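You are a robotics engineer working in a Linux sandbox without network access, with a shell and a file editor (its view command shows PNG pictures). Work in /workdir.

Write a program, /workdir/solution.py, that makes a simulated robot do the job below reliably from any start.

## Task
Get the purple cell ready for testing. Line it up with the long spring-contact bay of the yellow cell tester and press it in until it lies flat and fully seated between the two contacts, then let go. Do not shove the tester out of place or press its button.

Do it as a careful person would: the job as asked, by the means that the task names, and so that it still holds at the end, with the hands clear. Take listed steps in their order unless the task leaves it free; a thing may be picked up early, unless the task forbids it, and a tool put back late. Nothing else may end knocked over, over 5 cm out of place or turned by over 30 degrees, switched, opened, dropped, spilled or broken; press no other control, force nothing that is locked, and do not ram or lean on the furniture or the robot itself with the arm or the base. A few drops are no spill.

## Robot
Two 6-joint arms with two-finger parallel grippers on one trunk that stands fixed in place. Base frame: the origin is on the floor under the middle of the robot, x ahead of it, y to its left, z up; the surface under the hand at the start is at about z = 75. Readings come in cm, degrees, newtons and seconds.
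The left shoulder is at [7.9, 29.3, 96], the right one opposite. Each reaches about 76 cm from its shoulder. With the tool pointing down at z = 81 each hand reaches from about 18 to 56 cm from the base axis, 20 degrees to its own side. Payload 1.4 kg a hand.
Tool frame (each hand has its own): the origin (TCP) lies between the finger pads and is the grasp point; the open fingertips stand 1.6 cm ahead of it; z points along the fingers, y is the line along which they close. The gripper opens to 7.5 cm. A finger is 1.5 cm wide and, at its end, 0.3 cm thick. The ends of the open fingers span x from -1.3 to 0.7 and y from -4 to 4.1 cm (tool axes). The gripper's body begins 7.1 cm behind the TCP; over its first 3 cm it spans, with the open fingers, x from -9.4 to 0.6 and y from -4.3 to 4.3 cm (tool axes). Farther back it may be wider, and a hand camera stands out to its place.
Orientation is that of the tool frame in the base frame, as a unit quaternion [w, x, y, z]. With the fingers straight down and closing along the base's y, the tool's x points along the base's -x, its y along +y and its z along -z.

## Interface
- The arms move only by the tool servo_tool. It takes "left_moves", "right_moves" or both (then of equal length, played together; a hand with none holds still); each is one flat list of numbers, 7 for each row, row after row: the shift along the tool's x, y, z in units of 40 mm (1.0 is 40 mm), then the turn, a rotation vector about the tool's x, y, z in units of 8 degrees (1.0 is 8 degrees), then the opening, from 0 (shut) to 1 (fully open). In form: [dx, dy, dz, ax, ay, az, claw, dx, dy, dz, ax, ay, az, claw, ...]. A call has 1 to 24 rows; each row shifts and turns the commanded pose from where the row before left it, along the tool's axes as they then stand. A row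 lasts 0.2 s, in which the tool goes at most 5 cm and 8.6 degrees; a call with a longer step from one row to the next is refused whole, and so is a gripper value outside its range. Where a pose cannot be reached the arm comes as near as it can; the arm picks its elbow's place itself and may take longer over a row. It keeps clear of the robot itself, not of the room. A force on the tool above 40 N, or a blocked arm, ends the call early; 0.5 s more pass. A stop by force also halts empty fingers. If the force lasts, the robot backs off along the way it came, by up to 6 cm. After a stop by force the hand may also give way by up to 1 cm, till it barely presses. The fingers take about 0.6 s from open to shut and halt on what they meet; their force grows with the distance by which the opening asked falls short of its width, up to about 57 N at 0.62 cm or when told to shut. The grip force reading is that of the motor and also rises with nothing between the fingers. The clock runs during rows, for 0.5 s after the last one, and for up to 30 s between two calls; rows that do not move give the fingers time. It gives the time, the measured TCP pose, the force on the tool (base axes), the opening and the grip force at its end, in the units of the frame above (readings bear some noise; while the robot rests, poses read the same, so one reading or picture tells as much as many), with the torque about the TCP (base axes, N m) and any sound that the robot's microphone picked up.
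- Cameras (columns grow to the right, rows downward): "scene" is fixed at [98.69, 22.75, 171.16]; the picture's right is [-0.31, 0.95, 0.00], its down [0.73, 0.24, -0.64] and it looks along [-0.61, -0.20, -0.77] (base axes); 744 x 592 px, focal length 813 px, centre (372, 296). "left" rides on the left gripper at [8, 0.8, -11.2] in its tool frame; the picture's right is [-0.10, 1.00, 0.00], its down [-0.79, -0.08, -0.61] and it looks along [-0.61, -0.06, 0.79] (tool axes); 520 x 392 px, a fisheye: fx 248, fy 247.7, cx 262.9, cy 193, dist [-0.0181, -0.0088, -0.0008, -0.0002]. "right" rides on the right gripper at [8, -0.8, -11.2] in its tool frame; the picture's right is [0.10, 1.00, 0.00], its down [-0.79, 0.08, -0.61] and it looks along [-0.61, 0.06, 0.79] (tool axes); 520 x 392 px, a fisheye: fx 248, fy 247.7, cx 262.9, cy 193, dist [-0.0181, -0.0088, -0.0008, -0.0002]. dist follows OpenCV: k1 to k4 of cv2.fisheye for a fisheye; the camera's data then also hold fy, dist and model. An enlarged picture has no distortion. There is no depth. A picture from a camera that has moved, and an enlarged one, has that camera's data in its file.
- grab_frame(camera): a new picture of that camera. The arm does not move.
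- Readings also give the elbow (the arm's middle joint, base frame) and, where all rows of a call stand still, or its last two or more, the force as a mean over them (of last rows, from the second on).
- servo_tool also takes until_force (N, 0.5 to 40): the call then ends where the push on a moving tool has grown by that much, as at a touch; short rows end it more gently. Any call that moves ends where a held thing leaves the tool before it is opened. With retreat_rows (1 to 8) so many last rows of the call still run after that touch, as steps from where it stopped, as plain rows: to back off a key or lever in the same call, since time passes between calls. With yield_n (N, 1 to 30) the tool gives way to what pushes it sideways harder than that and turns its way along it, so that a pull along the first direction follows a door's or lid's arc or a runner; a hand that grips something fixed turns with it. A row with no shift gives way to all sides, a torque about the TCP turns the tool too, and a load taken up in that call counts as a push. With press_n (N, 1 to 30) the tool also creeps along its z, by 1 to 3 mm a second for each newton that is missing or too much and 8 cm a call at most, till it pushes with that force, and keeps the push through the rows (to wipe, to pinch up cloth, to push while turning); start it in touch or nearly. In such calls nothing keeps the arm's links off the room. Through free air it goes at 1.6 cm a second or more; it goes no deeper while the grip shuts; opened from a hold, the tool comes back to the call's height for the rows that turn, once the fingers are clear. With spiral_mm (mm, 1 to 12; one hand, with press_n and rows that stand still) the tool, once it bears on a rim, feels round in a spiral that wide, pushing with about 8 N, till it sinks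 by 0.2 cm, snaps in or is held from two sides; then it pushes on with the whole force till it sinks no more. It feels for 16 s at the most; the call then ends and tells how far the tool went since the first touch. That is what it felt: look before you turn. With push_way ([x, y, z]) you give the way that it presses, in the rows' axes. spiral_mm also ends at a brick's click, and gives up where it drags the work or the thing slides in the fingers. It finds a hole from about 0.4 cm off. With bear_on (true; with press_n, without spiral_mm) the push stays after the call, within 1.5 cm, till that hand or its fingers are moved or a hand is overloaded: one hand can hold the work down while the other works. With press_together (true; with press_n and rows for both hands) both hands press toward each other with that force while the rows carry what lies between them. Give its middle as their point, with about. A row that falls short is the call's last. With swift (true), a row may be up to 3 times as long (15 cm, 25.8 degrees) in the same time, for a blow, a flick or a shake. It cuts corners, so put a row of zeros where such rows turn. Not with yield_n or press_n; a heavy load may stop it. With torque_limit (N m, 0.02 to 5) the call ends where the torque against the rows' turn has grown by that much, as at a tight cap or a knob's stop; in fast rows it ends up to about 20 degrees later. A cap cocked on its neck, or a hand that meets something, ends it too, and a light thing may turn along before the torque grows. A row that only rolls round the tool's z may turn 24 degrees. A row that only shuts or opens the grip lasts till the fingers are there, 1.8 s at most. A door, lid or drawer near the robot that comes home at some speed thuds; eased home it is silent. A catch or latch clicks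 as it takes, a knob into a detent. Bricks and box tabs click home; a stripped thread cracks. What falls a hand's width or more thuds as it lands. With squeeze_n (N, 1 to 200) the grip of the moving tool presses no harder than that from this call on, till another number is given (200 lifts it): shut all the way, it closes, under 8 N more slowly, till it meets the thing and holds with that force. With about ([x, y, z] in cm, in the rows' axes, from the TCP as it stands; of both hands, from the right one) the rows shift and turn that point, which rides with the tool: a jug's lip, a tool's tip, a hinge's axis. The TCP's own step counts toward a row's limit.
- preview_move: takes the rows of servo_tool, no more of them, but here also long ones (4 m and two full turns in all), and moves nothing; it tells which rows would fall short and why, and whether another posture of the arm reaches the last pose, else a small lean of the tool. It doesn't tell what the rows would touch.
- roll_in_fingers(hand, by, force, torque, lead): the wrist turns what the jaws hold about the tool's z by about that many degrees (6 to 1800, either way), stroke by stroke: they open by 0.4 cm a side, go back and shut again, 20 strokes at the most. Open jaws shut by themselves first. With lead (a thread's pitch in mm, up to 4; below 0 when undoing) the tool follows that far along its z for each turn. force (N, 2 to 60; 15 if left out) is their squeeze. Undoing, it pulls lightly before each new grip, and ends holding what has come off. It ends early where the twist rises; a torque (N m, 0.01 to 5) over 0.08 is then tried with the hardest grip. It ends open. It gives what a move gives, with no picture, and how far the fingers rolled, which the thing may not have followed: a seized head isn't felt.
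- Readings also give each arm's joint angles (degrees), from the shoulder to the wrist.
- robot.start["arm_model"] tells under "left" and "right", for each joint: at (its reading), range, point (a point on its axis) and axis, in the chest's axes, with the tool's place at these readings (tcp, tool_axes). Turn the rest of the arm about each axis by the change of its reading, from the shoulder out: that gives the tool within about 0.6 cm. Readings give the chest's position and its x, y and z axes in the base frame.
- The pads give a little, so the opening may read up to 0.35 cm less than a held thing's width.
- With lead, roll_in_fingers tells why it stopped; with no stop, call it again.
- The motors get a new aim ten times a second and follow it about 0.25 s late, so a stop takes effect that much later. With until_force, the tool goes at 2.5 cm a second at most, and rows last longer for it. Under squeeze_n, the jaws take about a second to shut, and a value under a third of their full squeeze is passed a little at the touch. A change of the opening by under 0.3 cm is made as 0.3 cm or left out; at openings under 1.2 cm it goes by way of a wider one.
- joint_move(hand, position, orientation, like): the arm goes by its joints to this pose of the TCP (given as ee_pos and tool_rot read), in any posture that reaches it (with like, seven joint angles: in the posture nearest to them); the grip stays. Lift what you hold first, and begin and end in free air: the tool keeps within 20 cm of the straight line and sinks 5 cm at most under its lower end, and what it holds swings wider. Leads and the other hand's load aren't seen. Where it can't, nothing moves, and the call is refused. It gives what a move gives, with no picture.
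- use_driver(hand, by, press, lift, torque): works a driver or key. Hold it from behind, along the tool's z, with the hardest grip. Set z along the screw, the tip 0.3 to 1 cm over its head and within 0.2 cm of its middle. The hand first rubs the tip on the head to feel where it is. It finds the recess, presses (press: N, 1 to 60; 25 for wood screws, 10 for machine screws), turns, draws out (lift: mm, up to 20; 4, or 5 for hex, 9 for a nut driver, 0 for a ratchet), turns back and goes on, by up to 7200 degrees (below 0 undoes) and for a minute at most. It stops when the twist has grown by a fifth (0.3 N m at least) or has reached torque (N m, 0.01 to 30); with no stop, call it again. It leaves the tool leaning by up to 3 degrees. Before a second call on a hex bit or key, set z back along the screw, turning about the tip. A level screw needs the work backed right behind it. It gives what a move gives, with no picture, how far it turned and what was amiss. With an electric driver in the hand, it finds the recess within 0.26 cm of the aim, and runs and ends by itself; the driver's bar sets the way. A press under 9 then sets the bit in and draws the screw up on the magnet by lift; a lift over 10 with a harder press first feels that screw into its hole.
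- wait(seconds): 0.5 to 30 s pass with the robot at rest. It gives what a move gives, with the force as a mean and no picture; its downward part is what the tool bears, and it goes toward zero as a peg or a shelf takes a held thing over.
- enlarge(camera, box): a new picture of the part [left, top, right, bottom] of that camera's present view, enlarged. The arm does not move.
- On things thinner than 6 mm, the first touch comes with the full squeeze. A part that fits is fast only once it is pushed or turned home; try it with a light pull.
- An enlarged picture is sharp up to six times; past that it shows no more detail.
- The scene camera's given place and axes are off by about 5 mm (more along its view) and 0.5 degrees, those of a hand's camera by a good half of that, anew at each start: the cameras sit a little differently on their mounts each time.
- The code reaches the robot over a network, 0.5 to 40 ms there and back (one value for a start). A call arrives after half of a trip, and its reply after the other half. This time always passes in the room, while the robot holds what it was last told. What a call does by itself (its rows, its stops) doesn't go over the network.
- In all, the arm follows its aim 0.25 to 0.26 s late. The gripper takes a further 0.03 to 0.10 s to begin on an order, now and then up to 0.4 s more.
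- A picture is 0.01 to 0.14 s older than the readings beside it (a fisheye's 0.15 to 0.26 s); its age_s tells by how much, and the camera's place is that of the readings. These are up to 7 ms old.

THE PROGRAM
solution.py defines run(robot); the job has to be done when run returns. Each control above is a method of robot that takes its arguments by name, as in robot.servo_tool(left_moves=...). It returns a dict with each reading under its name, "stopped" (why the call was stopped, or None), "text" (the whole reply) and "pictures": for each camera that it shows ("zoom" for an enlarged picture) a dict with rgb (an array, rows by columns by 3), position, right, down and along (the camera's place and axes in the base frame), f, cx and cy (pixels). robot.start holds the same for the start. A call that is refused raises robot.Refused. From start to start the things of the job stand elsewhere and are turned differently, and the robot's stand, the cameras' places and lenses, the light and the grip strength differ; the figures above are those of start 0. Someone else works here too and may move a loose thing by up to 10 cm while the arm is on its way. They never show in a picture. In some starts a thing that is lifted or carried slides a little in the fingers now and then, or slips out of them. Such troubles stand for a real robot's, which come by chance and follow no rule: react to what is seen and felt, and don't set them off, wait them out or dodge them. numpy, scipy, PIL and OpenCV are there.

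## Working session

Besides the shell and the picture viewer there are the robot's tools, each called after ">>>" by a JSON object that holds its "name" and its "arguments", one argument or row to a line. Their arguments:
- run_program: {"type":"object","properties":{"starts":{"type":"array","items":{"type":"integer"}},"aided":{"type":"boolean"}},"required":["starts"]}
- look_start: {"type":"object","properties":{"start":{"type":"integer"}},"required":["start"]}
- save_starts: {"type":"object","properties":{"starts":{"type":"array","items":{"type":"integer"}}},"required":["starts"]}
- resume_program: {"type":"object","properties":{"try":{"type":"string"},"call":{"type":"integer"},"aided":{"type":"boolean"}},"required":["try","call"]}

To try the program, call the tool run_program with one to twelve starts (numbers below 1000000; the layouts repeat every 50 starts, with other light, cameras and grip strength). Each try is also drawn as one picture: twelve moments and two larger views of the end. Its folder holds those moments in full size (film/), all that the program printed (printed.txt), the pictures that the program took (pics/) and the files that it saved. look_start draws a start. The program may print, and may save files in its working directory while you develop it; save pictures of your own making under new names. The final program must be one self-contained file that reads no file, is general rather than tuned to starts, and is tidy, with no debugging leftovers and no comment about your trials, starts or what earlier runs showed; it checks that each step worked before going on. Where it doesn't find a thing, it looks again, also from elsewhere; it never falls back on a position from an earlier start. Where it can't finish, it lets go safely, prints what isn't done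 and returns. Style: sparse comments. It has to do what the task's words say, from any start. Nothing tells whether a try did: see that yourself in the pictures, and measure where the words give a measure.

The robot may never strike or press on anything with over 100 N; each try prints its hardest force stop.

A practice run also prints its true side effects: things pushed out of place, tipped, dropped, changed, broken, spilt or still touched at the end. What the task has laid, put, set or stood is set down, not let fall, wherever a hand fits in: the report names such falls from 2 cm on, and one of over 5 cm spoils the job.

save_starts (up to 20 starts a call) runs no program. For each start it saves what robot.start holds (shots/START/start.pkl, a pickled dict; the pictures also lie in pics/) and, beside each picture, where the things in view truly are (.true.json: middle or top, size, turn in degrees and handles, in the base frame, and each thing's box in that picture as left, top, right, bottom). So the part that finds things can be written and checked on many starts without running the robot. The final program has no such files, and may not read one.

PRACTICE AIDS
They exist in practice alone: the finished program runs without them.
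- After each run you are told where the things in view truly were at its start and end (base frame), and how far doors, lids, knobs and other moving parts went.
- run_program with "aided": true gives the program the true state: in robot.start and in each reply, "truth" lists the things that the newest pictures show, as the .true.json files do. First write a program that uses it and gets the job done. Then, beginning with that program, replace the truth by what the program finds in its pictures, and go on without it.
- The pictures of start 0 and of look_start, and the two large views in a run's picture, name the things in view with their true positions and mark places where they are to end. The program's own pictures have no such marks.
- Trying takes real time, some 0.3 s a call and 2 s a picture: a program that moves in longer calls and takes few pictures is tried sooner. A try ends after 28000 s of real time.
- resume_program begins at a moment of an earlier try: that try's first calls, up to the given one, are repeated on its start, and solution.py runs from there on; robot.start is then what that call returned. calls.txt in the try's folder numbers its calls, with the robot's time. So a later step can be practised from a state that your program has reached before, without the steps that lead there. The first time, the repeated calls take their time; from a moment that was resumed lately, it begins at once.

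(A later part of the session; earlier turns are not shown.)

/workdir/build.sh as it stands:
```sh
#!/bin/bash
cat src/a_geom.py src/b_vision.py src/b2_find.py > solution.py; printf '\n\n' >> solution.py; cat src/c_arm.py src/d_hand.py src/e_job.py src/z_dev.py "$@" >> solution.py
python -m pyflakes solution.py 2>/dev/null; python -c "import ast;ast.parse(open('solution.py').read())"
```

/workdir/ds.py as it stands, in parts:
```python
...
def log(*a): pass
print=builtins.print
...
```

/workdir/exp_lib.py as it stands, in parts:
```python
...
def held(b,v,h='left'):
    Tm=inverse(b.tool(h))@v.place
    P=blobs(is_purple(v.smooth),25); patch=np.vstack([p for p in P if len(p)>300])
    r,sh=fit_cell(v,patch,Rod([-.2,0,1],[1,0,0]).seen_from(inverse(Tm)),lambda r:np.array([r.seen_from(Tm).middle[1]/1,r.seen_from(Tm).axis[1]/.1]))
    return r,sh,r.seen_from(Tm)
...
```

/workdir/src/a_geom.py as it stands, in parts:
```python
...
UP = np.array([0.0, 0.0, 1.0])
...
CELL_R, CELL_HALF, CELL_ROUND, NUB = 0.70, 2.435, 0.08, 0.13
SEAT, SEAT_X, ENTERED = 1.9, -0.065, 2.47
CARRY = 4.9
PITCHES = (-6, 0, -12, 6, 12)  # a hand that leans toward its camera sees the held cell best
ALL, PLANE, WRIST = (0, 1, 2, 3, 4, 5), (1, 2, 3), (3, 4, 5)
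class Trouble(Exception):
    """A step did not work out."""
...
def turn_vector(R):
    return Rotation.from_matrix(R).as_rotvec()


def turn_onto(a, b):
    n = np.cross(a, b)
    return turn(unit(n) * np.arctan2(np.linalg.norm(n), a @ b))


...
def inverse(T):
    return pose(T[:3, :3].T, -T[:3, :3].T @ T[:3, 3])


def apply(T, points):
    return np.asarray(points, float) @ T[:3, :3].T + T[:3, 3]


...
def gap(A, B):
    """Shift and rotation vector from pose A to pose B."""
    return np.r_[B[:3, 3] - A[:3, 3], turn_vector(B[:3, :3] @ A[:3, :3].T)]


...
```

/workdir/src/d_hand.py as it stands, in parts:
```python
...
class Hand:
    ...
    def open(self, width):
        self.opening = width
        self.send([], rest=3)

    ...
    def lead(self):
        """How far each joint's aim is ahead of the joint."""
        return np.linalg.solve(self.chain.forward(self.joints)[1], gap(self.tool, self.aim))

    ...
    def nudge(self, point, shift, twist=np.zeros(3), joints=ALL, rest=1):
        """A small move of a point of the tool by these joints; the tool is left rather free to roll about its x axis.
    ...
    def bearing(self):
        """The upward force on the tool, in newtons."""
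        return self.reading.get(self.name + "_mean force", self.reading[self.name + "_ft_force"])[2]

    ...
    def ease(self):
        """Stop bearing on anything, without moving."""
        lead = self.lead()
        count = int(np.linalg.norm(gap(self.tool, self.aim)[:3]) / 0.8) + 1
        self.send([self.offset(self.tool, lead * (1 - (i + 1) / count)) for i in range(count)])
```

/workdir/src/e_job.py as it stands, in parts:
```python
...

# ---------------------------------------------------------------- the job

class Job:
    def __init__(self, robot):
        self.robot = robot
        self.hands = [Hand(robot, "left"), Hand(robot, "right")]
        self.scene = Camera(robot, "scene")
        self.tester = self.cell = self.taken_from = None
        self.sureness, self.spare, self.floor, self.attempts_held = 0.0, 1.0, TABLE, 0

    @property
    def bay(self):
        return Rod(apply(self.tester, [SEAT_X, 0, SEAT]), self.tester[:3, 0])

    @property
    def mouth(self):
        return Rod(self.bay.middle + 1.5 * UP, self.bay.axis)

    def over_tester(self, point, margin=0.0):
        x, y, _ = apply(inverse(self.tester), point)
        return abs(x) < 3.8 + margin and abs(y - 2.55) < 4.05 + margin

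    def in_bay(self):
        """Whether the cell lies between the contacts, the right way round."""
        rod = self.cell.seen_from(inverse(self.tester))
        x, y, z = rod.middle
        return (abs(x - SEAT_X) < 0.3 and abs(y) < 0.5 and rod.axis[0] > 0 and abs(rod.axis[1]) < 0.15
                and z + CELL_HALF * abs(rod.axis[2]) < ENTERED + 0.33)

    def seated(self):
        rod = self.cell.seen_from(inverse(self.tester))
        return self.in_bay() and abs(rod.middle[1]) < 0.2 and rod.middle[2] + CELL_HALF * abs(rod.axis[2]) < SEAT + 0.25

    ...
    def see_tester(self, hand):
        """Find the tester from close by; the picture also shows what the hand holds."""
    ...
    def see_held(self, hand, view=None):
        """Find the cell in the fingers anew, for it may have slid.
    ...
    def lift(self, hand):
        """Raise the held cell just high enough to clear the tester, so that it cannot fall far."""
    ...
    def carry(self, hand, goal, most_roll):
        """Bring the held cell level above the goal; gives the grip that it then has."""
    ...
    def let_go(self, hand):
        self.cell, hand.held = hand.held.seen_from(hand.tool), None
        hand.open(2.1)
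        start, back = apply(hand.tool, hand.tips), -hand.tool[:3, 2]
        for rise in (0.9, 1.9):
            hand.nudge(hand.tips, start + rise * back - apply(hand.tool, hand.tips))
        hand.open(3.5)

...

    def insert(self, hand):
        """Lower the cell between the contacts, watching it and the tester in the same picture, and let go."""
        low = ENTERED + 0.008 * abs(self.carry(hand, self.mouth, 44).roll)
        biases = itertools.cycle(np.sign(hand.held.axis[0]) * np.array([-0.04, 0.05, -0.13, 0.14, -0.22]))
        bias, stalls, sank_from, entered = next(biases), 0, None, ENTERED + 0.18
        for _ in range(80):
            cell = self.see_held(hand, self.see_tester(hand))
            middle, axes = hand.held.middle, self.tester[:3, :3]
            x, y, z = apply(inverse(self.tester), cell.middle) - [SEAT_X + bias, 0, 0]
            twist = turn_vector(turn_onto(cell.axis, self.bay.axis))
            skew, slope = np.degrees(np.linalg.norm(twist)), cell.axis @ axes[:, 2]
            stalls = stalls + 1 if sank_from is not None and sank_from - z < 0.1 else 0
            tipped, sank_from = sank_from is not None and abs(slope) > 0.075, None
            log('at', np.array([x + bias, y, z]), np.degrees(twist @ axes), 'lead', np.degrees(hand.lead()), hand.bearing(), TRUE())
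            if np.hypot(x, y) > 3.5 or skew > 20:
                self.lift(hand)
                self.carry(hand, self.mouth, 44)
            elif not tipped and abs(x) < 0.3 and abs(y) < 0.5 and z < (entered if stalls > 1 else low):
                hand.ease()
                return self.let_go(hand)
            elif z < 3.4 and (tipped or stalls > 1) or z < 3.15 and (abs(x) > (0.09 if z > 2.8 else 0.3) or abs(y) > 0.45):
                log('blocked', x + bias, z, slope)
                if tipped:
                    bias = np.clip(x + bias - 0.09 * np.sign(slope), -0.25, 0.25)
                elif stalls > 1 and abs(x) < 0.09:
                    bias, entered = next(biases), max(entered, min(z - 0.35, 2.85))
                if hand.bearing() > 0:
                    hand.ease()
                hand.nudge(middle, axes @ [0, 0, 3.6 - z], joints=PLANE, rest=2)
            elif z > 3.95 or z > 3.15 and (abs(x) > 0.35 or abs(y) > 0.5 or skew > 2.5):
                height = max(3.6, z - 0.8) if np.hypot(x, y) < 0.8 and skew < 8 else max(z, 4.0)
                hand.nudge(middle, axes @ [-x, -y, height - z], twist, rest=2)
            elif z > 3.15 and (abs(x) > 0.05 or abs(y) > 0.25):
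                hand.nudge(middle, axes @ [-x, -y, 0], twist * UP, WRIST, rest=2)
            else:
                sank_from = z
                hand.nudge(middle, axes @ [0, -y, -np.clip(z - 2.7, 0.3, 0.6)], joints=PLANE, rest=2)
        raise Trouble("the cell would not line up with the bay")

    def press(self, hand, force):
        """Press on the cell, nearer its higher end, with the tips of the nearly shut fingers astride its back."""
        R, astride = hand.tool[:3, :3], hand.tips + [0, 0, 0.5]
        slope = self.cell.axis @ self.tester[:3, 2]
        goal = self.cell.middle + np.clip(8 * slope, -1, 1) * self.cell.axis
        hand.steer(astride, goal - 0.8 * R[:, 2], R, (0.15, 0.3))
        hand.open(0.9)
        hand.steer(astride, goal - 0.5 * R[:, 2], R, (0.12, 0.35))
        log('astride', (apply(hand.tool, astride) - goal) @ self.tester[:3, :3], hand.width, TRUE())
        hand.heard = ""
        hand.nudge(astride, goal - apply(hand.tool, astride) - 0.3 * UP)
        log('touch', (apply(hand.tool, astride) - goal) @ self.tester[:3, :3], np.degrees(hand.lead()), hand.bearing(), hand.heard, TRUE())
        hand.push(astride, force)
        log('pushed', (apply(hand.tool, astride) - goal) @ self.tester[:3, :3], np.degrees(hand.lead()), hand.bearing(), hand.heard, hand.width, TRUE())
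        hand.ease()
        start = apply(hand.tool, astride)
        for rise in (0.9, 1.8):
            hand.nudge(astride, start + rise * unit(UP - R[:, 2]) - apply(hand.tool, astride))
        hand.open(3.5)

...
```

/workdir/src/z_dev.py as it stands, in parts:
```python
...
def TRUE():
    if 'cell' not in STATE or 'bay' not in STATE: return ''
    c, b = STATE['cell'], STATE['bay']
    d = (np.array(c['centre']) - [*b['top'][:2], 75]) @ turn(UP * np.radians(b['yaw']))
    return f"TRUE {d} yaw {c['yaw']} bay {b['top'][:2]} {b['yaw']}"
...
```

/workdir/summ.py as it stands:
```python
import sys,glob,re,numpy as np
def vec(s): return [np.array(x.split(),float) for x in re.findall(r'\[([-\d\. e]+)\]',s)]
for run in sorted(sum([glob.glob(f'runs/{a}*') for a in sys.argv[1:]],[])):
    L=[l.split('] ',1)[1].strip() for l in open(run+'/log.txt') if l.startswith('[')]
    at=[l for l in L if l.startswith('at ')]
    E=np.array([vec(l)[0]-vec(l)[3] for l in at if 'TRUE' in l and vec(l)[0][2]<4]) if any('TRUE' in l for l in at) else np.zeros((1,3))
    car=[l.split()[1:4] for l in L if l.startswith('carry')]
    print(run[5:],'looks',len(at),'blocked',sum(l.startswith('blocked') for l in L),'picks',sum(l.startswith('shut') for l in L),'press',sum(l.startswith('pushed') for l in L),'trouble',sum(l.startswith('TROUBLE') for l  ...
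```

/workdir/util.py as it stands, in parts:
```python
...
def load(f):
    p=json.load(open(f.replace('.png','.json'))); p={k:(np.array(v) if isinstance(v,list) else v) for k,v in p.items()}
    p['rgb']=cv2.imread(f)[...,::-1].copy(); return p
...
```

```bash
cd /workdir && cp -r src src_old_027 && python - <<'E'
s=open('src/e_job.py').read()
a=s.index("    def insert(self, hand):"); b=s.index("    def press(self, hand, force):")
s=s[:a]+'''    def insert(self, hand):
        """Lower the cell between the contacts, watching it and the tester in the same picture, and let go."""
        low = ENTERED + 0.008 * abs(self.carry(hand, self.mouth, 44).roll)
        error, stalls, sank_from = SightingError(np.sign(hand.held.axis[0])), 0, None
        for _ in range(80):
            cell = self.see_held(hand, self.see_tester(hand))
            middle, axes = hand.held.middle, self.tester[:3, :3]
            sighted = apply(inverse(self.tester), cell.middle) - [SEAT_X, 0, 0]
            x, y, z = sighted - error.likeliest()
            twist = turn_vector(turn_onto(cell.axis, self.bay.axis))
            skew, slope = np.degrees(np.linalg.norm(twist)), cell.axis @ axes[:, 2]
            if sank_from is not None:
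                stalls = stalls + 1 if sank_from - z < 0.1 else 0
            tipped, sank_from = sank_from is not None and abs(slope) > 0.075, None
            resting = stalls > 1 and hand.bearing() > 2.5 or stalls > 2
            log('at', sighted, np.degrees(twist @ axes), 'lead', np.degrees(hand.lead()), hand.bearing(), TRUE())
            if np.hypot(x, y) > 3.5 or skew > 20:
                self.lift(hand)
                self.carry(hand, self.mouth, 44)
                stalls = 0
            elif not tipped and abs(x) < 0.3 and abs(y) < 0.5 and z < (ENTERED + 0.2 if resting else low):
                hand.ease()
                return self.let_go(hand)
            elif z < 3.5 and (tipped or resting) or z < 3.15 and (abs(x) > 0.3 or abs(y) > 0.45):
                if tipped or resting:
                    error.rested(sighted, slope)
                log('blocked', sighted, slope, error.likeliest())
                if hand.bearing() > 0:
                    hand.ease()
                hand.nudge(middle, axes @ [0, 0, max(3.5 - z, 0.3)], joints=PLANE, rest=2)
                stalls = 0
            elif z > 3.95 or z > 3.15 and (abs(x) > 0.35 or abs(y) > 0.5 or skew > 2.5):
                height = max(3.6, z - 0.8) if np.hypot(x, y) < 0.8 and skew < 8 else max(z, 4.0)
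                hand.nudge(middle, axes @ [-x, -y, height - z], twist, rest=2)
            elif z > 2.85 and (abs(x) > 0.05 or abs(y) > 0.25) and hand.bearing() < 2.5:
                hand.nudge(middle, axes @ [-x, -y, 0], twist * UP, WRIST, rest=2)
            else:
                sank_from = z
                hand.nudge(middle, axes @ [0, -y, -np.clip(z - 2.7, 0.3, 0.6)], joints=PLANE, rest=2)
        raise Trouble("the cell would not line up with the bay")

'''+s[b:]
s=s.replace('''# ---------------------------------------------------------------- the job

class Job:''','''# ---------------------------------------------------------------- the job

class SightingError:
    """Odds of the errors in the held cell's sighted place, lengthwise and in height.

    The two go together, as the error lies mostly along the line of sight. Where the cell comes to
    rest on a contact or a post, its true height is known, and that it has missed the gap.
    """

    def __init__(self, side):
        self.x, self.z = np.meshgrid(np.arange(-45, 46) / 100, np.arange(-20, 21) / 50)
        self.odds = self.bell((self.z + 0.03) / 0.11) * self.bell((side * self.x - 0.8 * self.z - 0.02) / 0.05)

    @staticmethod
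    def bell(deviation):
        return (1 + deviation ** 2 / 3) ** -2

    def rested(self, sighted, slope):
        off = sighted[0] - self.x
        end = sighted[2] - self.z + np.sign(off) * CELL_HALF * slope
        self.odds *= 0.1 + self.bell((end - np.interp(np.abs(off), (0.14, 0.24), ON_EDGE)) / 0.06)
        self.odds *= np.interp(np.abs(off), (0.03, 0.08), (0.1, 1))
        if abs(slope) > 0.075:
            self.odds *= np.where(off * slope > 0, 1, 0.1)

    def likeliest(self):
        odds = gaussian_filter1d(self.odds, 4, axis=1)
        best = odds.sum(0).argmax()
        return np.array([self.x[0, best], 0, np.average(self.z[:, best], weights=odds[:, best])])


class Job:''')
open('src/e_job.py','w').write(s)
s=open('src/a_geom.py').read()
s=s.replace("SEAT, SEAT_X, ENTERED = 1.9, -0.065, 2.47\n","SEAT, SEAT_X, ENTERED = 1.9, -0.065, 2.47\nON_EDGE = (2.98, 3.14)  # heights of the cell's axis where an end rests on a contact or on a post\n")
open('src/a_geom.py','w').write(s)
E
./build.sh; cat > t12.py <<'E'
exec(open('/workdir/ds.py').read())
for run,g,A,m in pickle.load(open('eps.pkl','rb')):
    e=SightingError(g[0]); out=[e.likeliest()[0]]; was=False
    for i in range(1,len(A)):
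        b=A[i,4]>3 and abs(A[i,2]-A[i-1,2])<0.1 and 2.7<A[i,2]-m[2]<3.5
        if b and not was: e.rested(A[i,:3],A[i,3]); out.append(e.likeliest()[0])
        was=b
    if len(out)>1: print(run[5:],m[[0,2]],np.array(out),'final z',round(e.likeliest()[2],2),'last x',A[-1,0])
E
python t12.py
```

```text
020_start10 [ 0.12 -0.21] [0.   0.16] final z -0.22 last x 0.05
025_start14 [-0.28 -0.21] [0.  0.1] final z 0.09 last x -0.25
025_start2 [ 0.06 -0.08] [0.   0.1  0.07 0.07 0.07 0.07] final z -0.05 last x 0.07
025_start6 [-0.07 -0.11] [ 0.   -0.08] final z -0.1 last x -0.06
026_start11 [-0.06 -0.13] [ 0.   -0.09] final z -0.11 last x -0.06
026_start13 [ 0.03 -0.01] [0.   0.04 0.05 0.03 0.02] final z 0.0 last x 0.03
026_start17 [0.09 0.07] [0.   0.04 0.05] final z 0.03 last x 0.09
026_start21 [ 0.06 -0.07] [0.   0.11] final z -0.09 last x 0.08
026_start24 [ 0.06 -0.05] [0.   0.05 0.03 0.03 0.04 0.05] final z -0.01 last x 0.05
027_start19 [0.   0.03] [ 0.   -0.08 -0.04 -0.04 -0.04 -0.03 -0.03] final z 0.04 last x -0.01
027_start20 [0.2  0.19] [0.   0.19 0.19 0.19 0.19 0.21 0.21 0.21 0.21 0.21 0.21 0.21] final z 0.16 last x 0.15
027_start20 [0.16 0.19] [0.   0.15 0.16 0.16] final z 0.14 last x 0.05
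027_start28 [-0.1  -0.13] [ 0.   -0.07 -0.13 -0.13 -0.11] final z -0.12 last x -0.1
027_start29 [-0.02  0.07] [ 0.   -0.05] final z 0.03 last x -0.05
027_start34 [0.12 0.07] [ 0.    0.08 -0.1   0.14] final z 0.06 last x 0.12
027_start38 [ 0.04 -0.01] [0.   0.03] final z -0.01 last x 0.06
```

>>> {"name": "run_program", "arguments": {
  "starts": [20,28,19,13,66,72],
  "aided": true
}}

```text
start 20: the program ran to its end; ended at 159 s after 173 calls; force stops 0; side effects: none; picture: runs/028_start20/film.png
truly, at the start (base frame, cm): lithium cell middle [34.9, -11.8, 75.7], turned -159.0 degrees; tester bay top [52.4, 4.2, 76.2], turned 45.0 degrees; right pad reverse key middle [41.9, -25.7, 77.5], slid to -0.0 (shut 0.0, open 0.2); left pad reverse key middle [46.1, -20.5, 77.5], slid to -0.0 (shut 0.0, open 0.2); lithium cell middle [43.0, -22.1, 75.9], turned -129.0 degrees; remote control lid middle [44.6, -23.4, 77.0], turned to -0.0 degrees (shut 0.0, open 125.0); right pad inner key middle [43.8, -25.7, 77.5], slid to -0.0 (shut 0.0, open 0.2); right pad outer key middle [42.1, -27.5, 77.5], slid to -0.0 (shut 0.0, open 0.2); left pad inner key middle [46.2, -22.4, 77.5], slid to -0.0 (shut 0.0, open 0.2); cell tester middle [50.6, 6.0, 76.2], turned 45.0 degrees; test button middle [52.0, 7.4, 76.5], slid to -0.0 (shut 0.0, open 0.2); left pad outer key middle [48.1, -20.4, 77.5], slid to -0.0 (shut 0.0, open 0.2); right pad forward key middle [44.0, -27.5, 77.5], slid to -0.0 (shut 0.0, open 0.2); remote control middle [44.6, -23.5, 76.0], turned -129.0 degrees; left pad forward key middle [48.2, -22.3, 77.5], slid to -0.0 (shut 0.0, open 0.2); near gear motor flag middle [40.4, -32.7, 75.5], turned to 0.0 degrees (shut 0.0,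 open 360.0)
truly, at the end (base frame, cm): lithium cell middle [51.8, 3.5, 76.9], turned 38.0 degrees; tester bay top [51.8, 3.5, 76.2], turned 38.0 degrees; test button middle [51.8, 6.7, 76.5], slid to -0.0 (shut 0.0, open 0.2); cell tester middle [50.2, 5.5, 76.2], turned 38.0 degrees; lithium cell middle [25.5, -41.8, 76.1], turned -134.0 degrees; craft stick middle [67.6, -1.7, 75.1], turned -127.0 degrees; craft stick middle [66.7, -4.6, 75.1], turned -132.0 degrees; cell tray middle [27.2, -43.5, 75.7], turned -135.0 degrees; spare motor middle [15.9, -45.6, 75.8], turned -75.0 degrees; left pad outer key middle [48.1, -20.4, 77.5], slid to -0.0 (shut 0.0, open 0.2); near gear motor flag middle [40.4, -32.7, 75.5], turned to 0.0 degrees (shut 0.0, open 360.0); left pad reverse key middle [46.1, -20.5, 77.5], slid to -0.0 (shut 0.0, open 0.2); right pad outer key middle [42.1, -27.5, 77.5], slid to -0.0 (shut 0.0, open 0.2); right pad reverse key middle [41.9, -25.7, 77.5], slid to -0.0 (shut 0.0, open 0.2); near gear motor middle [42.5, -33.5, 75.5], turned 71.0 degrees; near small motor flag middle [43.0, -31.3, 75.8], turned to -0.0 degrees (shut 0.0, open 360.0)
truly, parts that move: right pad reverse key slides from 0 (shut) to 2 (open) mm: -0 at the start, -0 to -0 on the way, -0 at the end; left pad reverse key slides from 0 (shut) to 2 (open) mm: -0 at the start, -0 to -0 on the way, -0 at the end; remote control lid turns from 0 (shut) to 125 (open) degrees: -0 at the start, -0 to -0 on the way, -0 at the end; right pad inner key slides from 0 (shut) to 2 (open) mm: -0 at the start, -0 to -0 on the way, -0 at the end; right pad outer key slides from 0 (shut) to 2 (open) mm: -0 at the start, -0 to -0 on the way, -0 at the end; left pad inner key slides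 from 0 (shut) to 2 (open) mm: -0 at the start, -0 to -0 on the way, -0 at the end; test button slides from 0 (shut) to 2 (open) mm: -0 at the start, -0 to -0 on the way, -0 at the end; left pad outer key slides from 0 (shut) to 2 (open) mm: -0 at the start, -0 to -0 on the way, -0 at the end
The cell is seated in the tester.
TRUE [0.  0.  1.9] yaw 38.0 bay [51.8, 3.5] 38.0

start 28: the program ran to its end; ended at 113 s after 109 calls; force stops 0; side effects: none; picture: runs/028_start28/film.png
truly, at the start (base frame, cm): lithium cell middle [41.3, -3.4, 75.7], turned 133.0 degrees; tester bay top [52.4, 4.2, 76.2], turned 45.0 degrees; right pad reverse key middle [41.9, -25.7, 77.5], slid to -0.0 (shut 0.0, open 0.2); left pad reverse key middle [46.1, -20.5, 77.5], slid to -0.0 (shut 0.0, open 0.2); lithium cell middle [43.0, -22.1, 75.9], turned -129.0 degrees; remote control lid middle [44.6, -23.4, 77.0], turned to -0.0 degrees (shut 0.0, open 125.0); left pad inner key middle [46.2, -22.4, 77.5], slid to -0.0 (shut 0.0, open 0.2); right pad inner key middle [43.8, -25.7, 77.5], slid to -0.0 (shut 0.0, open 0.2); right pad outer key middle [42.1, -27.5, 77.5], slid to -0.0 (shut 0.0, open 0.2); left pad outer key middle [48.1, -20.4, 77.5], slid to -0.0 (shut 0.0, open 0.2); right pad forward key middle [44.0, -27.5, 77.5], slid to -0.0 (shut 0.0, open 0.2); remote control middle [44.6, -23.5, 76.0], turned -129.0 degrees; left pad forward key middle [48.2, -22.3, 77.5], slid to -0.0 (shut 0.0, open 0.2); near small motor middle [43.4, -31.6, 75.8], turned 53.0 degrees; cell tester middle [50.6, 6.0, 76.2], turned 45.0 degrees; test button middle [52.0, 7.4, 76.5], slid to -0.0 (shut 0.0, open 0.2)
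truly, at the end (base frame, cm): lithium cell middle [52.5, 4.3, 76.9], turned 45.0 degrees; tester bay top [52.4, 4.3, 76.2], turned 46.0 degrees; test button middle [52.0, 7.5, 76.5], slid to -0.0 (shut 0.0, open 0.2); cell tester middle [50.6, 6.1, 76.2], turned 46.0 degrees; craft stick offcut middle [65.5, 5.5, 75.1], turned -35.0 degrees; craft stick middle [61.9, -7.4, 75.1], turned -132.0 degrees; craft stick middle [64.3, -6.0, 75.1], turned -125.0 degrees; craft stick middle [67.6, -1.7, 75.1], turned -127.0 degrees; lithium cell middle [25.5, -41.8, 76.1], turned -134.0 degrees; craft stick middle [66.7, -4.6, 75.1], turned -132.0 degrees; cell tray middle [27.2, -43.5, 75.7], turned -135.0 degrees; spare motor middle [15.9, -45.6, 75.8], turned -75.0 degrees; right pad outer key middle [42.1, -27.5, 77.5], slid to -0.0 (shut 0.0, open 0.2); right pad reverse key middle [41.9, -25.7, 77.5], slid to -0.0 (shut 0.0, open 0.2); near gear motor middle [42.5, -33.5, 75.5], turned 71.0 degrees; left pad outer key middle [48.1, -20.4, 77.5], slid to -0.0 (shut 0.0, open 0.2)
truly, parts that move: right pad reverse key slides from 0 (shut) to 2 (open) mm: -0 at the start, -0 to -0 on the way, -0 at the end; left pad reverse key slides from 0 (shut) to 2 (open) mm: -0 at the start, -0 to -0 on the way, -0 at the end; remote control lid turns from 0 (shut) to 125 (open) degrees: -0 at the start, -0 to -0 on the way, -0 at the end; left pad inner key slides from 0 (shut) to 2 (open) mm: -0 at the start, -0 to -0 on the way, -0 at the end; right pad inner key slides from 0 (shut) to 2 (open) mm: -0 at the start, -0 to -0 on the way, -0 at the end; right pad outer key slides from 0 (shut) to 2 (open) mm: -0 at the start, -0 to -0 on the way, -0 at the end; left pad outer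 key slides from 0 (shut) to 2 (open) mm: -0 at the start, -0 to -0 on the way, -0 at the end; right pad forward key slides from 0 (shut) to 2 (open) mm: -0 at the start, -0 to -0 on the way, -0 at the end
The cell is seated in the tester.
TRUE [ 0.07 -0.07  1.9 ] yaw 45.0 bay [52.4, 4.3] 46.0

start 19: the program ran to its end; ended at 92 s after 82 calls; force stops 0; side effects: none; picture: runs/028_start19/film.png
truly, at the start (base frame, cm): lithium cell middle [37.1, -5.9, 75.7], turned -52.0 degrees; tester bay top [52.4, 11.3, 76.2], turned 45.0 degrees; right pad reverse key middle [41.9, -18.6, 77.5], slid to -0.0 (shut 0.0, open 0.2); right pad outer key middle [42.1, -20.5, 77.5], slid to -0.0 (shut 0.0, open 0.2); right pad inner key middle [43.8, -18.6, 77.5], slid to -0.0 (shut 0.0, open 0.2); right pad forward key middle [44.0, -20.4, 77.5], slid to -0.0 (shut 0.0, open 0.2); remote control lid middle [44.6, -16.3, 77.0], turned to -0.0 degrees (shut 0.0, open 125.0); lithium cell middle [43.0, -15.1, 75.9], turned -129.0 degrees; left pad reverse key middle [46.1, -13.5, 77.5], slid to -0.0 (shut 0.0, open 0.2); left pad inner key middle [46.2, -15.3, 77.5], slid to -0.0 (shut 0.0, open 0.2); remote control middle [44.6, -16.4, 76.0], turned -129.0 degrees; cell tester middle [50.6, 13.1, 76.2], turned 45.0 degrees; left pad outer key middle [48.1, -13.3, 77.5], slid to -0.0 (shut 0.0, open 0.2); left pad forward key middle [48.2, -15.2, 77.5], slid to -0.0 (shut 0.0, open 0.2); test button middle [52.0, 14.4, 76.5], slid to -0.0 (shut 0.0, open 0.2); near small motor flag middle [43.0, -24.3, 75.8], turned to -0.0 degrees (shut 0.0, open 360.0)
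truly, at the end (base frame, cm): lithium cell middle [52.3, 11.2, 76.9], turned 45.0 degrees; tester bay top [52.3, 11.2, 76.2], turned 44.0 degrees; test button middle [52.0, 14.4, 76.5], slid to -0.0 (shut 0.0, open 0.2); cell tester middle [50.5, 13.1, 76.2], turned 44.0 degrees; craft stick offcut middle [65.5, 12.5, 75.1], turned -35.0 degrees; craft stick middle [61.9, -0.3, 75.1], turned -132.0 degrees; lithium cell middle [25.5, -34.7, 76.1], turned -134.0 degrees; craft stick middle [64.3, 1.1, 75.1], turned -125.0 degrees; cell tray middle [27.2, -36.4, 75.7], turned -135.0 degrees; craft stick middle [67.6, 5.4, 75.1], turned -127.0 degrees; craft stick middle [66.7, 2.5, 75.1], turned -132.0 degrees; spare motor middle [15.9, -38.5, 75.8], turned -75.0 degrees; solder coil middle [17.7, -44.5, 75.4], turned -135.0 degrees; brass tip cleaner middle [25.5, -48.8, 76.1], turned -135.0 degrees; left pad outer key middle [48.1, -13.3, 77.5], slid to -0.0 (shut 0.0, open 0.2); left pad reverse key middle [46.1, -13.5, 77.5], slid to -0.0 (shut 0.0, open 0.2)
truly, parts that move: right pad reverse key slides from 0 (shut) to 2 (open) mm: -0 at the start, -0 to -0 on the way, -0 at the end; right pad outer key slides from 0 (shut) to 2 (open) mm: -0 at the start, -0 to -0 on the way, -0 at the end; right pad inner key slides from 0 (shut) to 2 (open) mm: -0 at the start, -0 to -0 on the way, -0 at the end; right pad forward key slides from 0 (shut) to 2 (open) mm: -0 at the start, -0 to -0 on the way, -0 at the end; remote control lid turns from 0 (shut) to 125 (open) degrees: -0 at the start, -0 to -0 on the way, -0 at the end; left pad reverse key slides from 0 (shut) to 2 (open) mm: -0 at the start, -0 to -0 on the way, -0 at the end; left pad inner key slides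 from 0 (shut) to 2 (open) mm: -0 at the start, -0 to -0 on the way, -0 at the end; left pad outer key slides from 0 (shut) to 2 (open) mm: -0 at the start, -0 to -0 on the way, -0 at the end
The cell is seated in the tester.
TRUE [0.  0.  1.9] yaw 45.0 bay [52.3, 11.2] 44.0

start 13: the program ran to its end; ended at 192 s after 159 calls; force stops 0; side effects: none; picture: runs/028_start13/film.png
truly, at the start (base frame, cm): lithium cell middle [43.4, -0.7, 75.7], turned 129.0 degrees; tester bay top [55.9, 7.7, 76.2], turned 45.0 degrees; right pad reverse key middle [45.5, -22.1, 77.5], slid to -0.0 (shut 0.0, open 0.2); right pad outer key middle [45.7, -24.0, 77.5], slid to -0.0 (shut 0.0, open 0.2); lithium cell middle [46.5, -18.6, 75.9], turned -129.0 degrees; right pad inner key middle [47.3, -22.1, 77.5], slid to -0.0 (shut 0.0, open 0.2); remote control lid middle [48.1, -19.8, 77.0], turned to -0.0 degrees (shut 0.0, open 125.0); left pad reverse key middle [49.7, -17.0, 77.5], slid to -0.0 (shut 0.0, open 0.2); left pad inner key middle [49.7, -18.9, 77.5], slid to -0.0 (shut 0.0, open 0.2); right pad forward key middle [47.6, -24.0, 77.5], slid to -0.0 (shut 0.0, open 0.2); remote control middle [48.2, -20.0, 76.0], turned -129.0 degrees; left pad outer key middle [51.6, -16.8, 77.5], slid to -0.0 (shut 0.0, open 0.2); left pad forward key middle [51.7, -18.7, 77.5], slid to -0.0 (shut 0.0, open 0.2); near gear motor flag middle [43.9, -29.2, 75.5], turned to 0.0 degrees (shut 0.0, open 360.0); near small motor flag middle [46.6, -27.8, 75.8], turned to -0.0 degrees (shut 0.0, open 360.0); near small motor middle [47.0, -28.1, 75.8], turned 53.0 degrees
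truly, at the end (base frame, cm): lithium cell middle [55.9, 7.9, 76.9], turned 47.0 degrees; tester bay top [55.9, 7.9, 76.2], turned 45.0 degrees; test button middle [55.5, 11.1, 76.5], slid to -0.0 (shut 0.0, open 0.2); cell tester middle [54.1, 9.7, 76.2], turned 45.0 degrees; craft stick offcut middle [69.1, 9.0, 75.1], turned -35.0 degrees; craft stick middle [65.4, -3.9, 75.1], turned -132.0 degrees; lithium cell middle [29.0, -38.2, 76.1], turned -134.0 degrees; craft stick middle [67.8, -2.5, 75.1], turned -125.0 degrees; craft stick middle [71.1, 1.9, 75.1], turned -127.0 degrees; craft stick middle [70.2, -1.0, 75.1], turned -132.0 degrees; cell tray middle [30.8, -39.9, 75.7], turned -135.0 degrees; spare motor middle [19.4, -42.1, 75.8], turned -75.0 degrees; solder coil middle [21.2, -48.1, 75.4], turned -135.0 degrees; left pad outer key middle [51.6, -16.8, 77.5], slid to -0.0 (shut 0.0, open 0.2); left pad reverse key middle [49.7, -17.0, 77.5], slid to -0.0 (shut 0.0, open 0.2); brass tip cleaner middle [29.0, -52.3, 76.1], turned -135.0 degrees
truly, parts that move: right pad reverse key slides from 0 (shut) to 2 (open) mm: -0 at the start, -0 to -0 on the way, -0 at the end; right pad outer key slides from 0 (shut) to 2 (open) mm: -0 at the start, -0 to -0 on the way, -0 at the end; right pad inner key slides from 0 (shut) to 2 (open) mm: -0 at the start, -0 to -0 on the way, -0 at the end; remote control lid turns from 0 (shut) to 125 (open) degrees: -0 at the start, -0 to -0 on the way, -0 at the end; left pad reverse key slides from 0 (shut) to 2 (open) mm: -0 at the start, -0 to -0 on the way, -0 at the end; left pad inner key slides from 0 (shut) to 2 (open) mm: -0 at the start, -0 to -0 on the way, -0 at the end; right pad forward key slides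 from 0 (shut) to 2 (open) mm: -0 at the start, -0 to -0 on the way, -0 at the end; left pad outer key slides from 0 (shut) to 2 (open) mm: -0 at the start, -0 to -0 on the way, -0 at the end
The cell is seated in the tester.
TRUE [0.  0.  1.9] yaw 47.0 bay [55.9, 7.9] 45.0

start 66: the program ran to its end; ended at 104 s after 99 calls; force stops 0; side effects: none; picture: runs/028_start66/film.png
truly, at the start (base frame, cm): lithium cell middle [31.4, -8.3, 75.7], turned -37.0 degrees; tester bay top [45.3, 4.2, 76.2], turned 45.0 degrees; test button middle [45.0, 7.4, 76.5], slid to -0.0 (shut 0.0, open 0.2); cell tester middle [43.5, 6.0, 76.2], turned 45.0 degrees; left pad reverse key middle [39.1, -20.5, 77.5], slid to -0.0 (shut 0.0, open 0.2); left pad inner key middle [39.1, -22.4, 77.5], slid to -0.0 (shut 0.0, open 0.2); left pad outer key middle [41.0, -20.4, 77.5], slid to -0.0 (shut 0.0, open 0.2); remote control lid middle [37.5, -23.4, 77.0], turned to -0.0 degrees (shut 0.0, open 125.0); right pad reverse key middle [34.9, -25.7, 77.5], slid to -0.0 (shut 0.0, open 0.2); lithium cell middle [35.9, -22.1, 75.9], turned -129.0 degrees; right pad inner key middle [36.7, -25.7, 77.5], slid to -0.0 (shut 0.0, open 0.2); left pad forward key middle [41.1, -22.3, 77.5], slid to -0.0 (shut 0.0, open 0.2); right pad outer key middle [35.1, -27.5, 77.5], slid to -0.0 (shut 0.0, open 0.2); remote control middle [37.6, -23.5, 76.0], turned -129.0 degrees; right pad forward key middle [36.9, -27.5, 77.5], slid to -0.0 (shut 0.0, open 0.2); near small motor flag middle [36.0, -31.3, 75.8], turned to -0.0 degrees (shut 0.0, open 360.0)
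truly, at the end (base frame, cm): lithium cell middle [45.2, 4.3, 76.9], turned 44.0 degrees; tester bay top [45.3, 4.2, 76.2], turned 45.0 degrees; test button middle [44.9, 7.4, 76.5], slid to -0.0 (shut 0.0, open 0.2); cell tester middle [43.4, 6.1, 76.2], turned 45.0 degrees; craft stick offcut middle [58.5, 5.5, 75.1], turned -35.0 degrees; craft stick middle [54.8, -7.4, 75.1], turned -132.0 degrees; lithium cell middle [18.4, -41.8, 76.1], turned -134.0 degrees; right pad outer key middle [35.1, -27.5, 77.5], slid to -0.0 (shut 0.0, open 0.2); near gear motor flag middle [33.3, -32.7, 75.5], turned to 0.0 degrees (shut 0.0, open 360.0); right pad reverse key middle [34.9, -25.7, 77.5], slid to -0.0 (shut 0.0, open 0.2); near gear motor middle [35.4, -33.5, 75.5], turned 71.0 degrees; cell tray middle [20.2, -43.5, 75.7], turned -135.0 degrees; right pad forward key middle [36.9, -27.5, 77.5], slid to -0.0 (shut 0.0, open 0.2); near small motor flag middle [36.0, -31.3, 75.8], turned to -0.0 degrees (shut 0.0, open 360.0); near small motor middle [36.4, -31.6, 75.8], turned 53.0 degrees; right pad inner key middle [36.7, -25.7, 77.5], slid to -0.0 (shut 0.0, open 0.2)
truly, parts that move: test button slides from 0 (shut) to 2 (open) mm: -0 at the start, -0 to -0 on the way, -0 at the end; left pad reverse key slides from 0 (shut) to 2 (open) mm: -0 at the start, -0 to -0 on the way, -0 at the end; left pad inner key slides from 0 (shut) to 2 (open) mm: -0 at the start, -0 to -0 on the way, -0 at the end; left pad outer key slides from 0 (shut) to 2 (open) mm: -0 at the start, -0 to -0 on the way, -0 at the end; remote control lid turns from 0 (shut) to 125 (open) degrees: -0 at the start, -0 to -0 on the way, -0 at the end; right pad reverse key slides from 0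 (shut) to 2 (open) mm: -0 at the start, -0 to -0 on the way, -0 at the end; right pad inner key slides from 0 (shut) to 2 (open) mm: -0 at the start, -0 to -0 on the way, -0 at the end; left pad forward key slides from 0 (shut) to 2 (open) mm: -0 at the start, -0 to -0 on the way, -0 at the end
The cell is seated in the tester.
TRUE [0.   0.14 1.9 ] yaw 44.0 bay [45.3, 4.2] 45.0

start 72: the program ran to its end; ended at 92 s after 81 calls; force stops 0; side effects: none; picture: runs/028_start72/film.png
truly, at the start (base frame, cm): lithium cell middle [43.2, 1.8, 75.7], turned -165.0 degrees; tester bay top [52.4, 11.2, 76.2], turned 45.0 degrees; right pad reverse key middle [41.9, -18.6, 77.5], slid to -0.0 (shut 0.0, open 0.2); right pad outer key middle [42.1, -20.5, 77.5], slid to -0.0 (shut 0.0, open 0.2); right pad inner key middle [43.8, -18.6, 77.5], slid to -0.0 (shut 0.0, open 0.2); lithium cell middle [43.0, -15.1, 75.9], turned -129.0 degrees; remote control lid middle [44.6, -16.3, 77.0], turned to -0.0 degrees (shut 0.0, open 125.0); left pad reverse key middle [46.1, -13.5, 77.5], slid to -0.0 (shut 0.0, open 0.2); left pad inner key middle [46.2, -15.3, 77.5], slid to -0.0 (shut 0.0, open 0.2); right pad forward key middle [44.0, -20.4, 77.5], slid to -0.0 (shut 0.0, open 0.2); remote control middle [44.6, -16.5, 76.0], turned -129.0 degrees; left pad outer key middle [48.1, -13.3, 77.5], slid to -0.0 (shut 0.0, open 0.2); left pad forward key middle [48.2, -15.2, 77.5], slid to -0.0 (shut 0.0, open 0.2); near gear motor flag middle [40.4, -25.6, 75.5], turned to 0.0 degrees (shut 0.0, open 360.0); near small motor flag middle [43.0, -24.3, 75.8], turned to -0.0 degrees (shut 0.0, open 360.0); near small motor middle [43.4, -24.6, 75.8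], turned 53.0 degrees
truly, at the end (base frame, cm): lithium cell middle [52.4, 11.2, 76.9], turned 45.0 degrees; tester bay top [52.3, 11.2, 76.2], turned 45.0 degrees; test button middle [52.0, 14.4, 76.5], slid to -0.0 (shut 0.0, open 0.2); cell tester middle [50.5, 13.1, 76.2], turned 45.0 degrees; craft stick middle [61.9, -0.4, 75.1], turned -132.0 degrees; lithium cell middle [25.5, -34.7, 76.1], turned -134.0 degrees; cell tray middle [27.2, -36.4, 75.7], turned -135.0 degrees; craft stick middle [67.6, 5.4, 75.1], turned -127.0 degrees; spare motor middle [15.9, -38.5, 75.8], turned -75.0 degrees; solder coil middle [17.7, -44.5, 75.4], turned -135.0 degrees; brass tip cleaner middle [25.5, -48.8, 76.1], turned -135.0 degrees; left pad outer key middle [48.1, -13.3, 77.5], slid to -0.0 (shut 0.0, open 0.2); left pad reverse key middle [46.1, -13.5, 77.5], slid to -0.0 (shut 0.0, open 0.2); near gear motor flag middle [40.4, -25.6, 75.5], turned to 0.0 degrees (shut 0.0, open 360.0); left pad forward key middle [48.2, -15.2, 77.5], slid to -0.0 (shut 0.0, open 0.2); near gear motor middle [42.5, -26.4, 75.5], turned 71.0 degrees
truly, parts that move: right pad reverse key slides from 0 (shut) to 2 (open) mm: -0 at the start, -0 to -0 on the way, -0 at the end; right pad outer key slides from 0 (shut) to 2 (open) mm: -0 at the start, -0 to -0 on the way, -0 at the end; right pad inner key slides from 0 (shut) to 2 (open) mm: -0 at the start, -0 to -0 on the way, -0 at the end; remote control lid turns from 0 (shut) to 125 (open) degrees: -0 at the start, -0 to -0 on the way, -0 at the end; left pad reverse key slides from 0 (shut) to 2 (open) mm: -0 at the start, -0 to -0 on the way, -0 at the end; left pad inner key slides from 0 (shut) to 2 (open) mm: -0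 at the start, -0 to -0 on the way, -0 at the end; right pad forward key slides from 0 (shut) to 2 (open) mm: -0 at the start, -0 to -0 on the way, -0 at the end; left pad outer key slides from 0 (shut) to 2 (open) mm: -0 at the start, -0 to -0 on the way, -0 at the end
The cell is seated in the tester.
TRUE [ 0.07 -0.07  1.9 ] yaw 45.0 bay [52.3, 11.2] 45.0
```

```bash
cd /workdir && cat > shove.py <<'E'
import sys,glob,re,numpy as np
for run in sorted(sum([glob.glob(f'runs/{a}*') for a in sys.argv[1:]],[])):
    last=None; out=[]
    for l in open(run+'/log.txt'):
        m=re.search(r'^\[(\d+)\] +(\w+).* bay \[([-\d.]+), ([-\d.]+)\] ([-\d.]+)',l)
        if not m: continue
        b=np.array([float(v) for v in m.groups()[2:]])
        if last is not None and (np.linalg.norm(b[:2]-last[:2])>0.19 or abs(b[2]-last[2])>1.5): out.append(f'{m[1]}:{m[2]} {np.linalg.norm(b[:2]-last[:2]):.1f},{b[2]-last[2]:.0f}')
        last=b
    if out: print(run[5:],out)
E
python shove.py 025 026 027 028; python summ.py 028; grep -n "] at \|blocked\|pushed\|touch\|astride\|on tester" runs/028_start20/log.txt | sed 's/^[0-9]*://; s/\] at \(\[[^]]*\]\) \[[^]]*\]/] \1/; s/ yaw [0-9.]*//; s/\(\.[0-9][0-9]\)[0-9]*/\1/g; s/  */ /g' | cut -c1-150 | tail -48
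```

```text
025_start2 ['133:on 0.4,1']
026_start13 ['227:on 0.2,0']
026_start8 ['61:on 0.3,-1', '79:on 0.3,0']
027_start20 ['156:at 0.1,-2']
027_start38 ['80:on 0.2,0']
028_start13 ['143:on 0.2,0']
028_start20 ['100:at 0.2,-2', '112:at 0.2,1']
028_start13 looks 22 blocked 1 picks 2 press 1 trouble 0 err [ 0.03 -0.02 -0.07] grip [-1, 16, -7] minshare 0.5
028_start19 looks 13 blocked 1 picks 1 press 1 trouble 0 err [ 0.17 -0.01 -0.15] grip [-1, 8, -5] minshare 0.57
028_start20 looks 60 blocked 6 picks 1 press 1 trouble 0 err [ 0.16 -0.01  0.15] grip [1, -8, -6] minshare 0.49
028_start28 looks 29 blocked 2 picks 1 press 1 trouble 0 err [-0.14  0.   -0.14] grip [1, -12, -13] minshare 0.43
028_start66 looks 22 blocked 2 picks 1 press 1 trouble 0 err [ 0.16  0.03 -0.2 ] grip [-1, 0, -5] minshare 0.53
028_start72 looks 17 blocked 2 picks 1 press 1 trouble 0 err [ 0.1  -0.05  0.14] grip [1, 0, -1] minshare 0.47
[75] [ 0.04 -0.19 2.97] lead [ 0. 0.58 0.35 -0.43 -0.13 -0.17] 1.93 TRUE [-0.06 -0.21 2.8 ] bay [52.2, 3.9] 43.0
[75] blocked [ 0.04 -0.19 2.97] -0.03 [-0.08 0. -0.07]
[78] [ 0.02 -0.11 3.14] lead [ 0.05 -0.95 -0.39 0.35 -0.01 0.03] -1.55 TRUE [-0.07 -0.07 3. ] bay [52.2, 3.9] 43.0
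[80] [-0.04 0.05 3.11] lead [-0. -0.51 -0.35 0.31 -0.25 -0.35] -1.07 TRUE [-0.14 -0. 3. ] bay [52.2, 3.9] 43.0
[82] [ 0.05 -0.13 3.12] lead [-0.03 0.96 -0.23 0.28 -0.25 -0.13] 1.44 TRUE [-0.06 -0.21 3. ] bay [52.2, 3.9] 43.0
[84] [0.01 0.17 3.12] lead [-0. 0.44 -0.38 0.01 -0.28 -0.38] 0.15 TRUE [-0.15 0.13 3. ] bay [52.2, 3.9] 42.0
[86] [-0.02 -0.04 3.07] lead [ 0.05 -0.04 -0.23 0.05 -0.32 -0.13] -0.48 TRUE [-0.14 -0.01 2.9 ] bay [52.2, 3.8] 42.0
[88] [-0.02 -0.04 3.07] lead [-0. -0.11 -0.23 0.2 -0.44 -0.25] -0.64 TRUE [-0.14 -0.01 2.9 ] bay [52.2, 3.8] 42.0
[90] [0. 0.03 2.98] lead [ 0.01 0. -0.68 0.66 -0.57 -0.3 ] -0.34 TRUE [-0.22 0.06 2.8 ] bay [52.2, 3.8] 42.0
[92] [0.01 0.01 2.98] lead [ 0.06 -0.13 -0.63 0.68 -0.47 -0.29] -0.51 TRUE [-0.14 -0.01 2.8 ] bay [52.1, 3.8] 42.0
[94] [0.01 0.01 2.98] lead [-0.02 -0.14 -0.66 0.79 -0.71 -0.57] -0.32 TRUE [-0.14 -0.01 2.8 ] bay [52.1, 3.8] 42.0
[96] [-0. 0. 2.96] lead [ 0.02 -0.09 -0.77 0.9 -0.62 -0.44] -0.62 TRUE [-0.14 -0.01 2.8 ] bay [52.1, 3.7] 41.0
[98] [0.01 0. 2.98] lead [ 0.04 -0.21 -0.59 0.82 -0.71 -0.62] -0.66 TRUE [-0.14 -0.01 2.8 ] bay [52.1, 3.7] 41.0
[100] [0.01 0.14 2.98] lead [ 0.13 -0.07 -0.65 0.37 -0.37 -0.26] -0.85 TRUE [-0.16 0.13 2.8 ] bay [51.9, 3.6] 39.0
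[102] [0.03 0.01 2.99] lead [-0.02 -0.11 -0.74 0.65 -0.54 -0.53] -0.95 TRUE [-0.14 -0.01 2.8 ] bay [51.9, 3.6] 39.0
[104] [0.05 0.02 3.04] lead [ 0.1 -0.12 -0.73 0.55 -0.43 -0.25] -0.91 TRUE [-0.22 0.05 2.8 ] bay [51.9, 3.5] 39.0
[106] [0.02 0.04 3.02] lead [ 0.06 -0.13 -0.6 0.31 -0.43 -0.07] -0.72 TRUE [-0.08 0.06 2.9 ] bay [51.8, 3.4] 38.0
[108] [0.03 0.04 3.04] lead [-0.04 -0.13 -0.6 0.33 -0.72 -0.25] -0.55 TRUE [-0.08 0.06 2.9 ] bay [51.8, 3.4] 38.0
[110] [-0.04 0.03 3.09] lead [ 0.03 -0.33 -0.11 -0.18 -0.62 -0.27] -1.08 TRUE [-0.14 -0.02 3. ] bay [51.7, 3.4] 37.0
[112] [0.15 0.12 3.48] lead [ 0.28 -0.72 -0.78 0.52 0.46 -0.18] -1.77 TRUE [-0.08 0.06 3.3 ] bay [51.9, 3.5] 38.0
[114] [-0.04 -0.1 3.61] lead [ 0.17 -0.48 -0.4 0.28 -0.06 0.36] -0.41 TRUE [-0.26 -0.17 3.4 ] bay [51.9, 3.5] 38.0
[116] [-0.04 -0.16 3.48] lead [ 0.02 1.03 -0.38 0.34 -0.13 -0.02] 1.72 TRUE [-0.26 -0.17 3.3 ] bay [51.9, 3.5] 38.0
[118] [-0.05 -0.05 3.21] lead [-0.04 1.43 -0.44 0.19 -0.05 -0.02] 3.08 TRUE [-0.28 -0.03 3. ] bay [51.9, 3.5] 38.0
[120] [-0.03 -0.05 3.22] lead [ 0.07 1.34 1. -1.39 0.02 0.11] 3.85 TRUE [-0.28 -0.03 3. ] bay [51.9, 3.5] 38.0
[122] [-0.05 -0.07 3.15] lead [ 0.01 2.17 0.59 -1.34 -0. 0.05] 6.34 TRUE [-0.28 -0.03 3. ] bay [51.9, 3.5] 38.0
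[122] blocked [-0.05 -0.07 3.15] -0.04 [0.18 0. 0.09]
[125] [-0.1 0.09 3.14] lead [ 0.03 -1.06 -0.15 0.03 0.02 0.08] -1.13 TRUE [-0.3 0.11 3. ] bay [51.9, 3.4] 38.0
[127] [-0. 0.08 3.15] lead [-0.05 -0.56 0. -0.43 0.45 0.27] -0.66 TRUE [-0.16 0.12 3. ] bay [51.9, 3.4] 38.0
[129] [0.24 0.02 3.21] lead [-0.03 -0.3 -0.08 -0.35 0.22 0.38] -0.18 TRUE [0.06 0.08 3. ] bay [51.9, 3.4] 38.0
[131] [ 0.24 -0.08 3.21] lead [ 0.02 -0.14 -0.22 -0.05 -0.1 0.06] -0.16 TRUE [ 0.08 -0.06 3. ] bay [51.9, 3.4] 38.0
[133] [ 0.15 -0.05 3.19] lead [ 0.08 -0.21 -0.11 -0.01 0.03 -0.09] -0.23 TRUE [0. 0. 3.] bay [51.9, 3.4] 38.0
[135] [ 0.16 -0.04 2.95] lead [ 0.05 0.73 -0.15 0.03 -0.06 0.01] 1.88 TRUE [0. 0. 2.8] bay [51.9, 3.4] 38.0
[137] [ 0.16 -0.04 2.94] lead [-0.04 1.06 -0.14 -0.13 -0.03 -0.04] 2.84 TRUE [0. 0. 2.8] bay [51.9, 3.4] 38.0
[139] [ 0.17 -0.04 2.94] lead [-0.03 1.41 -0.17 -0.27 -0.02 -0.05] 3.57 TRUE [0. 0. 2.8] bay [51.9, 3.4] 38.0
[139] blocked [ 0.17 -0.04 2.94] -0.05 [0.21 0. 0.08]
[142] [0.04 0.23 2.98] lead [ 0.05 -1.03 -0.75 0.44 0.1 0.09] -2.15 TRUE [-0.11 0.34 2.8 ] bay [51.9, 3.4] 38.0
[144] [0.14 0.04 3.03] lead [ 0.08 -0.59 -0.6 0.15 0.44 0.18] -0.76 TRUE [-0.02 0.14 2.9 ] bay [51.9, 3.4] 38.0
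[146] [0.19 0.04 3.05] lead [-0.04 -0.29 -0.7 0.17 0.34 0.02] -0.52 TRUE [0.06 0.08 2.9 ] bay [51.9, 3.4] 38.0
[148] [ 0.24 -0.12 3.04] lead [-0.05 0.81 -0.56 0.16 0.15 0.03] 0.86 TRUE [ 0.08 -0.06 2.9 ] bay [51.9, 3.4] 38.0
[150] [ 0.27 -0.09 2.91] lead [ 0. 0.82 -0.42 0.18 0.09 0.03] 1.05 TRUE [ 0.08 -0.06 2.7 ] bay [51.9, 3.4] 38.0
[152] [-0. -0.02 2.45] lead [-0.05 1.05 -0.6 0.41 0.04 -0.03] 2.02 TRUE [0. 0. 2.5] bay [52.0, 3.4] 38.0
[152] blocked [-0. -0.02 2.45] -0.08 [0.21 0. 0.08]
[155] [-0.05 -0.02 2.34] lead [-0.03 -1.24 -0.3 0.08 0.09 -0.02] -2.51 TRUE [-0.02 0.14 3.2 ] bay [51.9, 3.4] 38.0
[162] on tester [-0.07 -0.03 2.32] [ 1. 0.02 -0.09] 0.99 TRUE [0. 0. 2.4] bay [51.8, 3.5] 38.0
[165] astride [-0.07 0.12 0.71] 0.99 TRUE [0. 0. 2.4] bay [51.8, 3.5] 38.0
[166] touch [ 0.01 -0.2 0.09] [ 0.25 0.92 0.07 -0.25 -0.07 -0.06] 3.0 TRUE [0. 0. 2.4] bay [51.8, 3.5] 38.0
[167] pushed [-0.25 0.08 -0.86] [ 0.14 3.83 3.44 1.4 -2.45 0.28] 13.34 snap 0.86 TRUE [0. 0. 1.9] bay [51.8, 3.5] 38.0
[172] on tester [-0.01 -0.02 1.93] [ 1. -0. -0.] 0.9 TRUE [0. 0. 1.9] bay [51.8, 3.5] 38.0
```

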